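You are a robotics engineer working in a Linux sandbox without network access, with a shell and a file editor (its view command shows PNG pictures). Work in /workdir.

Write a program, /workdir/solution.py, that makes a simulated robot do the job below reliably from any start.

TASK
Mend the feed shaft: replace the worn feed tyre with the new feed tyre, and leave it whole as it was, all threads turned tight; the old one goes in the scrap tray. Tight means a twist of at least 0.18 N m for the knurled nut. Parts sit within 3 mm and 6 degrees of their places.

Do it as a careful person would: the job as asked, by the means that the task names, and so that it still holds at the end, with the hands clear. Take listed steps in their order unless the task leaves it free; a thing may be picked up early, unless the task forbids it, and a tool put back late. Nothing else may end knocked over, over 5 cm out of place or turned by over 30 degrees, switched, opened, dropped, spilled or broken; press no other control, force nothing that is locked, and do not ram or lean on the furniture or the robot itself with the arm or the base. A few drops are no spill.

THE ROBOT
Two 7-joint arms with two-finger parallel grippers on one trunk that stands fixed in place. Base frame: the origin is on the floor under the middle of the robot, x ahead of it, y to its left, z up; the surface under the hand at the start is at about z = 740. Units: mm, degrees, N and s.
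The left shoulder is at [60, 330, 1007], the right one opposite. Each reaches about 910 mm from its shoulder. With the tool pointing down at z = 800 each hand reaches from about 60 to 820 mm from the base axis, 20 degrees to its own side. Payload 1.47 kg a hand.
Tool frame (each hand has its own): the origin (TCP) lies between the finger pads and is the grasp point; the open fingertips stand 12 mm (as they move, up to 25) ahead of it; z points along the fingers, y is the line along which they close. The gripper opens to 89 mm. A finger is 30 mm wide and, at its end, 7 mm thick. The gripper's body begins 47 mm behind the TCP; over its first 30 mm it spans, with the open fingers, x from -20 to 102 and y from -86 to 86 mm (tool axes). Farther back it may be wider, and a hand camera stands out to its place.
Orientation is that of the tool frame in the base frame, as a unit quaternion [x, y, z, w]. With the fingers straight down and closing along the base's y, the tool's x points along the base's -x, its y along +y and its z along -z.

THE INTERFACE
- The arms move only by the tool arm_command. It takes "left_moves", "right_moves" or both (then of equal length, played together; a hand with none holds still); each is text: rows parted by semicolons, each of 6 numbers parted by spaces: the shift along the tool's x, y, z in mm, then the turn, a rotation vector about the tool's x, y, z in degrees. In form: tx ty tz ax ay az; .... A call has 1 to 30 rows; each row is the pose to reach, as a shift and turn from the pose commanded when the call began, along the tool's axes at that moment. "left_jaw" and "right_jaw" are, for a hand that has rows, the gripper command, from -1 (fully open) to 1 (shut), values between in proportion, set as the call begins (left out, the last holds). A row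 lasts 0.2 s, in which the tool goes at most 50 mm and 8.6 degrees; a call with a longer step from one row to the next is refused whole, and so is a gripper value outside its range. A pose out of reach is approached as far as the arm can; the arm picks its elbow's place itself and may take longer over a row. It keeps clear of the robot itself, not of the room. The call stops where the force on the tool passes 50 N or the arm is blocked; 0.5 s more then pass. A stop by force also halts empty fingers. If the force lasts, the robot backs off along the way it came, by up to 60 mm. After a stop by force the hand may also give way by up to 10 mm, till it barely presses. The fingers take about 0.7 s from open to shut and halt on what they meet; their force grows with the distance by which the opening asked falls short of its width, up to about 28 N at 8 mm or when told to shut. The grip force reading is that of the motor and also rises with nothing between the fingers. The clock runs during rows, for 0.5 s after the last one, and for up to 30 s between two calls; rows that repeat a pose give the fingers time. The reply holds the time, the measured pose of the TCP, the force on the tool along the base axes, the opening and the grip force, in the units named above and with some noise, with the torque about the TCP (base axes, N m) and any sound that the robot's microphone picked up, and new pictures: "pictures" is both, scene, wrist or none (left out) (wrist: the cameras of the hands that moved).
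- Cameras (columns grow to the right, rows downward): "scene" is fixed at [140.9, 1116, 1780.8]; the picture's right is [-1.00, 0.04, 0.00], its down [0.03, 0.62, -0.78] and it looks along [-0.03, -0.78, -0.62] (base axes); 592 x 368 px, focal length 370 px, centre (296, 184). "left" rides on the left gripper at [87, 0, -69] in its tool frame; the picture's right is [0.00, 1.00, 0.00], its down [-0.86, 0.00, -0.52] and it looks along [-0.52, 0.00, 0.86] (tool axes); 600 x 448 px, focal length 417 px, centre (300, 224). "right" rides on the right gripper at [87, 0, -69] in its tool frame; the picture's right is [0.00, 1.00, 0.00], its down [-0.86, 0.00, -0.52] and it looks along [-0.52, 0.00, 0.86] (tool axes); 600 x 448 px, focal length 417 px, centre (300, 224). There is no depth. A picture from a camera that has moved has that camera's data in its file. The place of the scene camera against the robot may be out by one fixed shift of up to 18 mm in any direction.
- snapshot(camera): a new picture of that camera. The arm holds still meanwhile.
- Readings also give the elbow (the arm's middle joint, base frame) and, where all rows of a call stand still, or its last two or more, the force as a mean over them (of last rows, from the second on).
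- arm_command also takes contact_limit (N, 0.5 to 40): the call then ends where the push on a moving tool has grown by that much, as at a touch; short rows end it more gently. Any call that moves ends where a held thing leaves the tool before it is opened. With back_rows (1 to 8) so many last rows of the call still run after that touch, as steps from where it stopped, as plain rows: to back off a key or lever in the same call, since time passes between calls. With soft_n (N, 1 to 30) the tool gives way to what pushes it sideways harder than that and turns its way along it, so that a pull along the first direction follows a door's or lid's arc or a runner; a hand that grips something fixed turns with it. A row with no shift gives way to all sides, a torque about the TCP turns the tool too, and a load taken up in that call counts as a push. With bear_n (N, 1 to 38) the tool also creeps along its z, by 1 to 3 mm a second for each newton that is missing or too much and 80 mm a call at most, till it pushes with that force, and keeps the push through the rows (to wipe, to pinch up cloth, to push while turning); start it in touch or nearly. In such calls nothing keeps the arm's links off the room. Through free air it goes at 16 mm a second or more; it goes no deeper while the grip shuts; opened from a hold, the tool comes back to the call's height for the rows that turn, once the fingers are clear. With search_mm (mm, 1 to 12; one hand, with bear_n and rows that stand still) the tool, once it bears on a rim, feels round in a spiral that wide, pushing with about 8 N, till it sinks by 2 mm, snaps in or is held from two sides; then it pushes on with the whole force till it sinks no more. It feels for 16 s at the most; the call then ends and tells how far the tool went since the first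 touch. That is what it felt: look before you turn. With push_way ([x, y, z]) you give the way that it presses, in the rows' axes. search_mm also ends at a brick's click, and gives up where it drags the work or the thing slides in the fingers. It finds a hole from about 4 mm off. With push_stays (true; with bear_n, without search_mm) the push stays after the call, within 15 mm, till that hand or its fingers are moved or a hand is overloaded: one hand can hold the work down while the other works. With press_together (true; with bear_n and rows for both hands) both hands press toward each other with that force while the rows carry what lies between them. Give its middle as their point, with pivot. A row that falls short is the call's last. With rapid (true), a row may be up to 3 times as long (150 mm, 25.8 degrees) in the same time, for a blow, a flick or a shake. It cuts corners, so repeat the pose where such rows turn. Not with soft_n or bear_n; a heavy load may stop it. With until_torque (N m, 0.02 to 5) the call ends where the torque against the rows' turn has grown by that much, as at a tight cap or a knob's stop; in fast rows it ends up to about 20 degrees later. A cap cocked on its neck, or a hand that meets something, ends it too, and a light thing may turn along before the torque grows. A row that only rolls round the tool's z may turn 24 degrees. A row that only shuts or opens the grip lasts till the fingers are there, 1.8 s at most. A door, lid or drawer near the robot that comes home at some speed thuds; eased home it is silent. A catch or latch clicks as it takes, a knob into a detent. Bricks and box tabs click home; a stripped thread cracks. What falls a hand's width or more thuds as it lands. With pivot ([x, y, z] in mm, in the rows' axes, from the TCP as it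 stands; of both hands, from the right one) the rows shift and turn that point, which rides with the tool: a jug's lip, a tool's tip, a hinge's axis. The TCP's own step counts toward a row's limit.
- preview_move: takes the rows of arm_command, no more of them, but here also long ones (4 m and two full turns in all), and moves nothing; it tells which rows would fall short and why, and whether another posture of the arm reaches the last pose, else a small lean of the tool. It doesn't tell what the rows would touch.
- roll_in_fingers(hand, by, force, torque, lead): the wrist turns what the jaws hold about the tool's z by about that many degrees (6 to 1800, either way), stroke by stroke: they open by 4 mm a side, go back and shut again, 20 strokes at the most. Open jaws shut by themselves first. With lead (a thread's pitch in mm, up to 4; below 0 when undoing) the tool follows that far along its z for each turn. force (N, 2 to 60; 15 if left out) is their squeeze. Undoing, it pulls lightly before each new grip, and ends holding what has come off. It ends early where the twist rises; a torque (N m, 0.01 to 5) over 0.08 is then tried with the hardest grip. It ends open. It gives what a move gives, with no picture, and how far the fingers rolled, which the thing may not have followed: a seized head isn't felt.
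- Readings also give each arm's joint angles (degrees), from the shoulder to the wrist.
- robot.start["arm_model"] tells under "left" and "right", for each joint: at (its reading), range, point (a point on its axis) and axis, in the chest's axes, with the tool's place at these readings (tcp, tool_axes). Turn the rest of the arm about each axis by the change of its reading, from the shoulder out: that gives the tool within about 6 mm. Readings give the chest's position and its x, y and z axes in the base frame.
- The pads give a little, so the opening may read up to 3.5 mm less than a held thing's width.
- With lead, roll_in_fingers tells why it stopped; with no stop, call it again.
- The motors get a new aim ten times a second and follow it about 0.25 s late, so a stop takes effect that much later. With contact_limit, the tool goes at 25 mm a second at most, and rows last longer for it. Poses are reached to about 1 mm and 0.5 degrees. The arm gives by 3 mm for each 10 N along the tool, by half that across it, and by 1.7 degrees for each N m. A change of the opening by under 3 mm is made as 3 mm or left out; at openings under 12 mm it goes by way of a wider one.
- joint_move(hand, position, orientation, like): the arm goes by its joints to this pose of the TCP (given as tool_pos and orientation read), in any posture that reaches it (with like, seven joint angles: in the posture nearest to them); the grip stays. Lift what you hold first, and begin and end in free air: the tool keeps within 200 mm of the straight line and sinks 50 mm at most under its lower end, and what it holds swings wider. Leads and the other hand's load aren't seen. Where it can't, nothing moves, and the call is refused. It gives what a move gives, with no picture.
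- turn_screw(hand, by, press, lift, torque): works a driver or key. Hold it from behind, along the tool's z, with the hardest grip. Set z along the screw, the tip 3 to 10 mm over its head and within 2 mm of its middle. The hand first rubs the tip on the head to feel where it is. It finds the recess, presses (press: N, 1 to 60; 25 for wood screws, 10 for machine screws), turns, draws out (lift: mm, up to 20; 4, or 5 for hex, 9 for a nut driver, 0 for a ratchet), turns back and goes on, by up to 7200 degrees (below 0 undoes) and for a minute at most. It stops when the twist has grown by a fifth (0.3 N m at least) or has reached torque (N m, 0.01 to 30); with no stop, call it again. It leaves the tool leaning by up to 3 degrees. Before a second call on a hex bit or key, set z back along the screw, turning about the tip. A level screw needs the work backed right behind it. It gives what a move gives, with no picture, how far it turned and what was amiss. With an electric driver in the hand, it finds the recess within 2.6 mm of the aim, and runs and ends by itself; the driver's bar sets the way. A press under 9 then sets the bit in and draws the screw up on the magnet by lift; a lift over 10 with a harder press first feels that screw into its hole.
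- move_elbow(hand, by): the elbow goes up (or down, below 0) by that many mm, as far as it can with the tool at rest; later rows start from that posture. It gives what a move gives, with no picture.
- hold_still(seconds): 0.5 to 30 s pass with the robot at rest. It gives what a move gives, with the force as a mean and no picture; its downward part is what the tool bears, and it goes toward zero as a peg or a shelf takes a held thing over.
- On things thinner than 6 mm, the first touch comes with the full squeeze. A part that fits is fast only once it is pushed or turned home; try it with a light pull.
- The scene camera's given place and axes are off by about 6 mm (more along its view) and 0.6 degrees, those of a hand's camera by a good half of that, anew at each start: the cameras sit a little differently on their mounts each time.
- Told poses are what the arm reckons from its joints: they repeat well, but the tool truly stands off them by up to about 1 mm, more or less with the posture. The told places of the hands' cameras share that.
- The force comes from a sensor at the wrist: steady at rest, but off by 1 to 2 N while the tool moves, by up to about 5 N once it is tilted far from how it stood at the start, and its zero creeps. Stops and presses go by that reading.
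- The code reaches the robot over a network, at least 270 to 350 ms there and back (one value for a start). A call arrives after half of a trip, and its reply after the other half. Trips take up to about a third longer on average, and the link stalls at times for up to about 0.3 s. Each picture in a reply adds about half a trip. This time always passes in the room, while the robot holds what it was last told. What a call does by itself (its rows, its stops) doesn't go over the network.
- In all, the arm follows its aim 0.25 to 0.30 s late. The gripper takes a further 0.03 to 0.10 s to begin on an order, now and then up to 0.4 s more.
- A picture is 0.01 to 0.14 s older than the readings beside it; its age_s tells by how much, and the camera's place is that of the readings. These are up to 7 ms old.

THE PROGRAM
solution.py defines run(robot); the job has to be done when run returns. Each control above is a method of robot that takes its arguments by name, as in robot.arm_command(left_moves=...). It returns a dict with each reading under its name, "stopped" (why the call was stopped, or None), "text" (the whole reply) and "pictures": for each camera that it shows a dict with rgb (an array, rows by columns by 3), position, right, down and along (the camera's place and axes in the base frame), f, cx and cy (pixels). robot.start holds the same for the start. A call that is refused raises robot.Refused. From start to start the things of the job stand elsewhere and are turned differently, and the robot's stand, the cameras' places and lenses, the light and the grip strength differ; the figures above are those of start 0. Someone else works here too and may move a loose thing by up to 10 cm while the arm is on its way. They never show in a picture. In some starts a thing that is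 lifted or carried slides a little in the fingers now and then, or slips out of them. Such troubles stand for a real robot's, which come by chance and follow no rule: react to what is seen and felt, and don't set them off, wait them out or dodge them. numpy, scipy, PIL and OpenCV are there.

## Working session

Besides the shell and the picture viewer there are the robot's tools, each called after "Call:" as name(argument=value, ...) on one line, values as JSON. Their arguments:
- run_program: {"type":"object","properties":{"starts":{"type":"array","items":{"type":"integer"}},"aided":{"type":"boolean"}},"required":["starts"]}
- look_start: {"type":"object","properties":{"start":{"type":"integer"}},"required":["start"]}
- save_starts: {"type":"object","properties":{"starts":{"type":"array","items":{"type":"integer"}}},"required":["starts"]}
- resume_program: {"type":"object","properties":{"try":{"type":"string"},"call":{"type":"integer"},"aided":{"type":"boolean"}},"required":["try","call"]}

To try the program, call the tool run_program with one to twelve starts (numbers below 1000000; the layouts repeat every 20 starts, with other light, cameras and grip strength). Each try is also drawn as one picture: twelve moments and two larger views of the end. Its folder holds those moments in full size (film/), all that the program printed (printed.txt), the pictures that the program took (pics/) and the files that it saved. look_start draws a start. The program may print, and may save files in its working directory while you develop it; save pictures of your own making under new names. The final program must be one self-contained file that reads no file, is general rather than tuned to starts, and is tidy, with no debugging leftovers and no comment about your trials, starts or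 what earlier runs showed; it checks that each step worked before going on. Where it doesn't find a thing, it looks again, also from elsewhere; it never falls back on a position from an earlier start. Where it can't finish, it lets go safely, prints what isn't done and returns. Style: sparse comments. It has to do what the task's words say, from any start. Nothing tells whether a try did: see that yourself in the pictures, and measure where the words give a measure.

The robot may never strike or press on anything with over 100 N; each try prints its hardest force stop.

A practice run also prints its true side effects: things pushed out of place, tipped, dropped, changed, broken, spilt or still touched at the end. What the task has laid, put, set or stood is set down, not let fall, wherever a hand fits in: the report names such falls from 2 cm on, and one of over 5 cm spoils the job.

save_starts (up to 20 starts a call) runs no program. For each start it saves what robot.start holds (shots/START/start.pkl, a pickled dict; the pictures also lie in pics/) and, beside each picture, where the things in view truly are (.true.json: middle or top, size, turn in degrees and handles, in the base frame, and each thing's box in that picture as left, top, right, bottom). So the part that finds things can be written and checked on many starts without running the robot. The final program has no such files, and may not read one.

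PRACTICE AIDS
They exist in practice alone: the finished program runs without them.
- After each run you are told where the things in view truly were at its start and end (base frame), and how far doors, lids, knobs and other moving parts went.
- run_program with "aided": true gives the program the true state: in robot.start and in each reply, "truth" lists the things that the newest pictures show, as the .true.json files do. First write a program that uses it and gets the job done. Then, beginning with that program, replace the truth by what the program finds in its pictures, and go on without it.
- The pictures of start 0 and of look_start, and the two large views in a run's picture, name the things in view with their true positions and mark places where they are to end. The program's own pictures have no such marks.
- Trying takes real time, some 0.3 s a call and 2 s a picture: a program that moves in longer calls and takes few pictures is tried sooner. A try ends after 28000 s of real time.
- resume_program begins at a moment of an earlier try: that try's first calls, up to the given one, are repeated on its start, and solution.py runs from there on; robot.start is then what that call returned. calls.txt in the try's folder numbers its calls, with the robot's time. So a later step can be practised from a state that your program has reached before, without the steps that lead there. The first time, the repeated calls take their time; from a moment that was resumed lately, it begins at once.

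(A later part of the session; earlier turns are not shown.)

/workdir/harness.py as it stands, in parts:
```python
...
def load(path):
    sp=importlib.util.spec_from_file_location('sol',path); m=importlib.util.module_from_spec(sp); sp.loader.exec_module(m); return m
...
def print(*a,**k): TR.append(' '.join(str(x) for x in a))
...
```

```bash
cd /workdir && python3 - <<'E'
import glob,cv2,json,numpy as np
p=sorted(glob.glob('runs/037_start519/pics/*_right.png'))
print(len(p))
def orange(q):
    h=cv2.cvtColor(cv2.imread(q),cv2.COLOR_BGR2HSV); return ((h[...,0]>4)&(h[...,0]<15)&(h[...,1]>160)).sum()
for i,q in enumerate(p): print(i,q[-13:-10],np.round(json.load(open(q[:-3]+'json'))['position']),orange(q),end=' | ')
sel=p[-42:-18]
t=[cv2.putText(cv2.resize(cv2.imread(q),(260,194)),q[-13:-10],(5,20),0,0.7,(0,255,255),2) for q in sel]
cv2.imwrite('v/m519.png',np.vstack([np.hstack(t[i:i+6]) for i in range(0,24,6)]))
E
echo; cmp solution.py runs/037_start519/solution.py && echo "final file is the tested one"; python3 -m pyflakes solution.py; grep -nE 'open\(|truth|pickle|note\(|/workdir|imwrite|imread' solution.py; grep -n '#' solution.py
```

```text
80
0 000 [ 239. -218. 1202.] 1146 | 1 004 [ 474. -131. 1052.] 2987 | 2 007 [ 630. -118. 1012.] 3851 | 3 009 [ 549.  -74. 1052.] 2567 | 4 012 [ 425. -109.  961.] 4829 | 5 015 [ 474. -129. 1012.] 4415 | 6 018 [ 474. -130. 1012.] 4202 | 7 020 [ 474. -130.  999.] 5049 | 8 025 [ 478. -202.  969.] 5972 | 9 032 [ 478. -199.  971.] 6202 | 10 040 [ 478. -199.  971.] 6338 | 11 045 [ 477. -199.  972.] 6251 | 12 051 [ 476. -198.  974.] 6071 | 13 056 [ 477. -197.  974.] 6084 | 14 062 [ 477. -198.  975.] 6338 | 15 069 [ 476. -198.  980.] 5945 | 16 075 [497. -97. 979.] 6049 | 17 085 [ 476.  -39. 1012.] 4241 | 18 087 [ 474. -130. 1012.] 4729 |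 19 089 [ 473. -129.  994.] 5632 | 20 094 [ 474. -130.  954.] 6073 | 21 103 [ 542.  -47. 1012.] 9153 | 22 106 [ 474. -129. 1011.] 6000 | 23 108 [ 474. -129.  993.] 7313 | 24 113 [ 473. -130.  940.] 11533 | 25 122 [ 477. -223. 1012.] 3897 | 26 125 [ 474. -129. 1012.] 3299 | 27 127 [ 474. -129.  998.] 3540 | 28 131 [ 475. -129.  919.] 6232 | 29 141 [ 520.    9. 1012.] 633 | 30 143 [ 474. -129. 1011.] 3355 | 31 145 [ 447. -119.  945.] 5764 | 32 150 [ 447. -120.  842.] 7168 | 33 160 [ 571. -282. 1012.] 1908 | 34 163 [ 472.  102. 1010.] 1076 | 35 165 [ 451.   65. 1046.] 773 | 36 167 [ 523.  150. 1046.] 979 | 37 198 [601. 141. 947.] 10 | 38 203 [600. 140. 887.] 8 | 39 215 [ 472.  102. 1012.] 1024 | 40 219 [448. 106. 838.] 1212 | 41 223 [448. 106. 789.] 228 | 42 226 [ 446. -120.  949.] 5900 | 43 250 [ 476. -130. 1011.] 4016 | 44 252 [ 519.   10. 1011.] 639 | 45 256 [518.   9. 893.] 132 | 46 260 [519.   9. 841.] 247 | 47 263 [ 474. -130. 1018.] 3815 | 48 283 [ 475. -130. 1011.] 3874 | 49 285 [ 476. -223. 1012.] 4336 | 50 289 [ 477. -222.  875.] 11939 | 51 297 [ 476. -222. 1011.] 4839 | 52 299 [ 476. -185. 1046.] 3473 | 53 301 [ 588. -187. 1047.] 3574 | 54 305 [ 422. -213.  875.] 9640 | 55 310 [ 423. -213.  837.] 8549 | 56 312 [ 474. -129. 1014.] 13441 | 57 330 [ 475. -130. 1012.] 6389 | 58 332 [ 542.  -47. 1012.] 9234 | 59 336 [541. -48. 878.] 78 | 60 340 [541. -48. 837.] 520 | 61 342 [ 474. -129. 1014.] 6492 | 62 350 [ 474. -129. 1012.] 5096 | 63 352 [ 475.  -38. 1012.] 4309 | 64 356 [475. -39. 878.] 28 | 65 360 [474. -38. 836.] 34 | 66 362 [ 474. -129. 1013.] 5297 | 67 370 [ 474. -130. 1012.] 4988 | 68 372 [ 474. -129. 1005.] 5675 | 69 376 [ 469. -149.  976.] 7418 | 70 380 [ 472. -137.  974.] 7435 | 71 385 [ 470. -139.  975.] 7521 | 72 389 [ 470. -138.  974.] 7657 | 73 393 [ 473.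 -135.  972.] 7596 | 74 398 [ 473. -135.  970.] 7622 | 75 402 [ 473. -135.  969.] 7671 | 76 407 [ 472. -135.  969.] 7920 | 77 412 [530. -78. 969.] 6547 | 78 421 [ 474. -129. 1012.] 4581 | 79 423 [ 572. -284. 1012.] 1680 | 
final file is the tested one
14:CRUISE = SHAFT_TOP + 55.0       # TCP height for looking and for moving about
15:LOW = 34.0                      # parts are carried this far over the table
17:GAPE = 14.0                     # how much wider than a part the fingers open
18:FOREARM = 108.0                 # the forearm's middle line keeps this far from the shaft
20:CELL, BORDER = 60, 200          # pixels
21:PITCH, THREAD = 1.25, 7.5       # the nut's lead, and how far it runs
22:TIGHT = 0.24                    # N m, with a margin
23:DIP = 3.0                       # bearing down on the nut by this much keeps the holder from sliding
25:# Hue, saturation and value ranges, with the table as white.
146:                # Of a face seen edge-on only the near rim shows.
187:        # Tyres sit deeper than the fingers are long, so the hand leans to let the shaft pass its body.
465:        # A single picture tells the height only by the part's size.
479:        # A collar on top has faint edges, so it counts even where it matches a little worse.
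735:        # Rows are relative, so a lasting miss in free air is an error in the reckoned command.
831:        self.loose = {}         # poses of the parts that are known to rest off the shaft
832:        self.seated = {}        # by seat, the gap that the camera read before the part was touched
834:        self.failed = []        # aims at which a grasp went wrong
835:        self.refuted = []       # places at which a close look didn't show the part
840:    # ---- finding things
1025:    # ---- room to move
1107:        # Each way is a yaw, the opening on the part, and how much higher than usual the fingers may stay.
1127:    # ---- holding parts
1138:        # The table tells the part's range better than its size does, so later looks are corrected by as much.
1260:    # ---- on the shaft
1386:        # Bearing down also keeps the holder from turning.
1399:    # ---- the steps
python3.13: No module named pyflakes
```

View /workdir/v/m519.png

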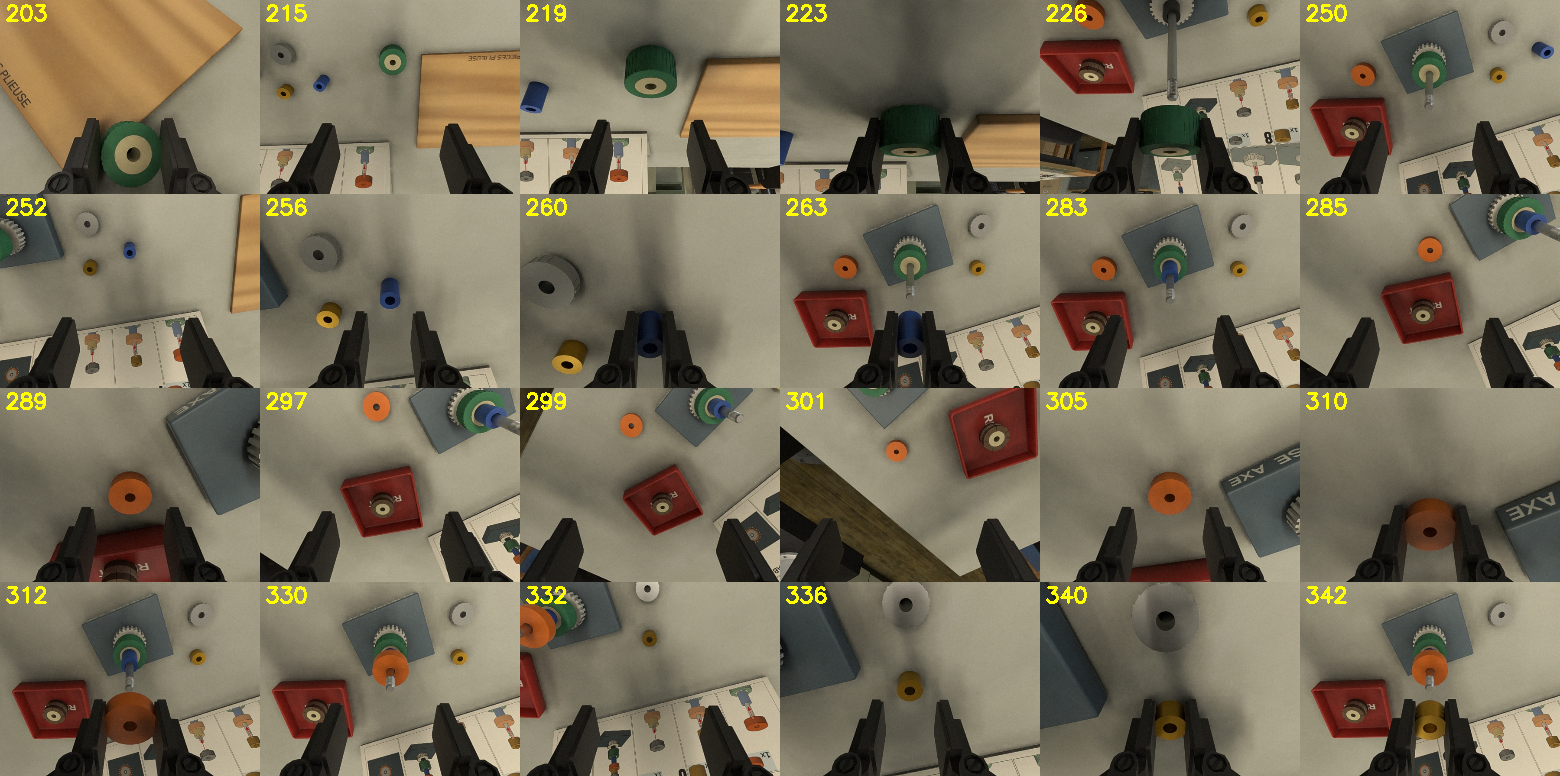

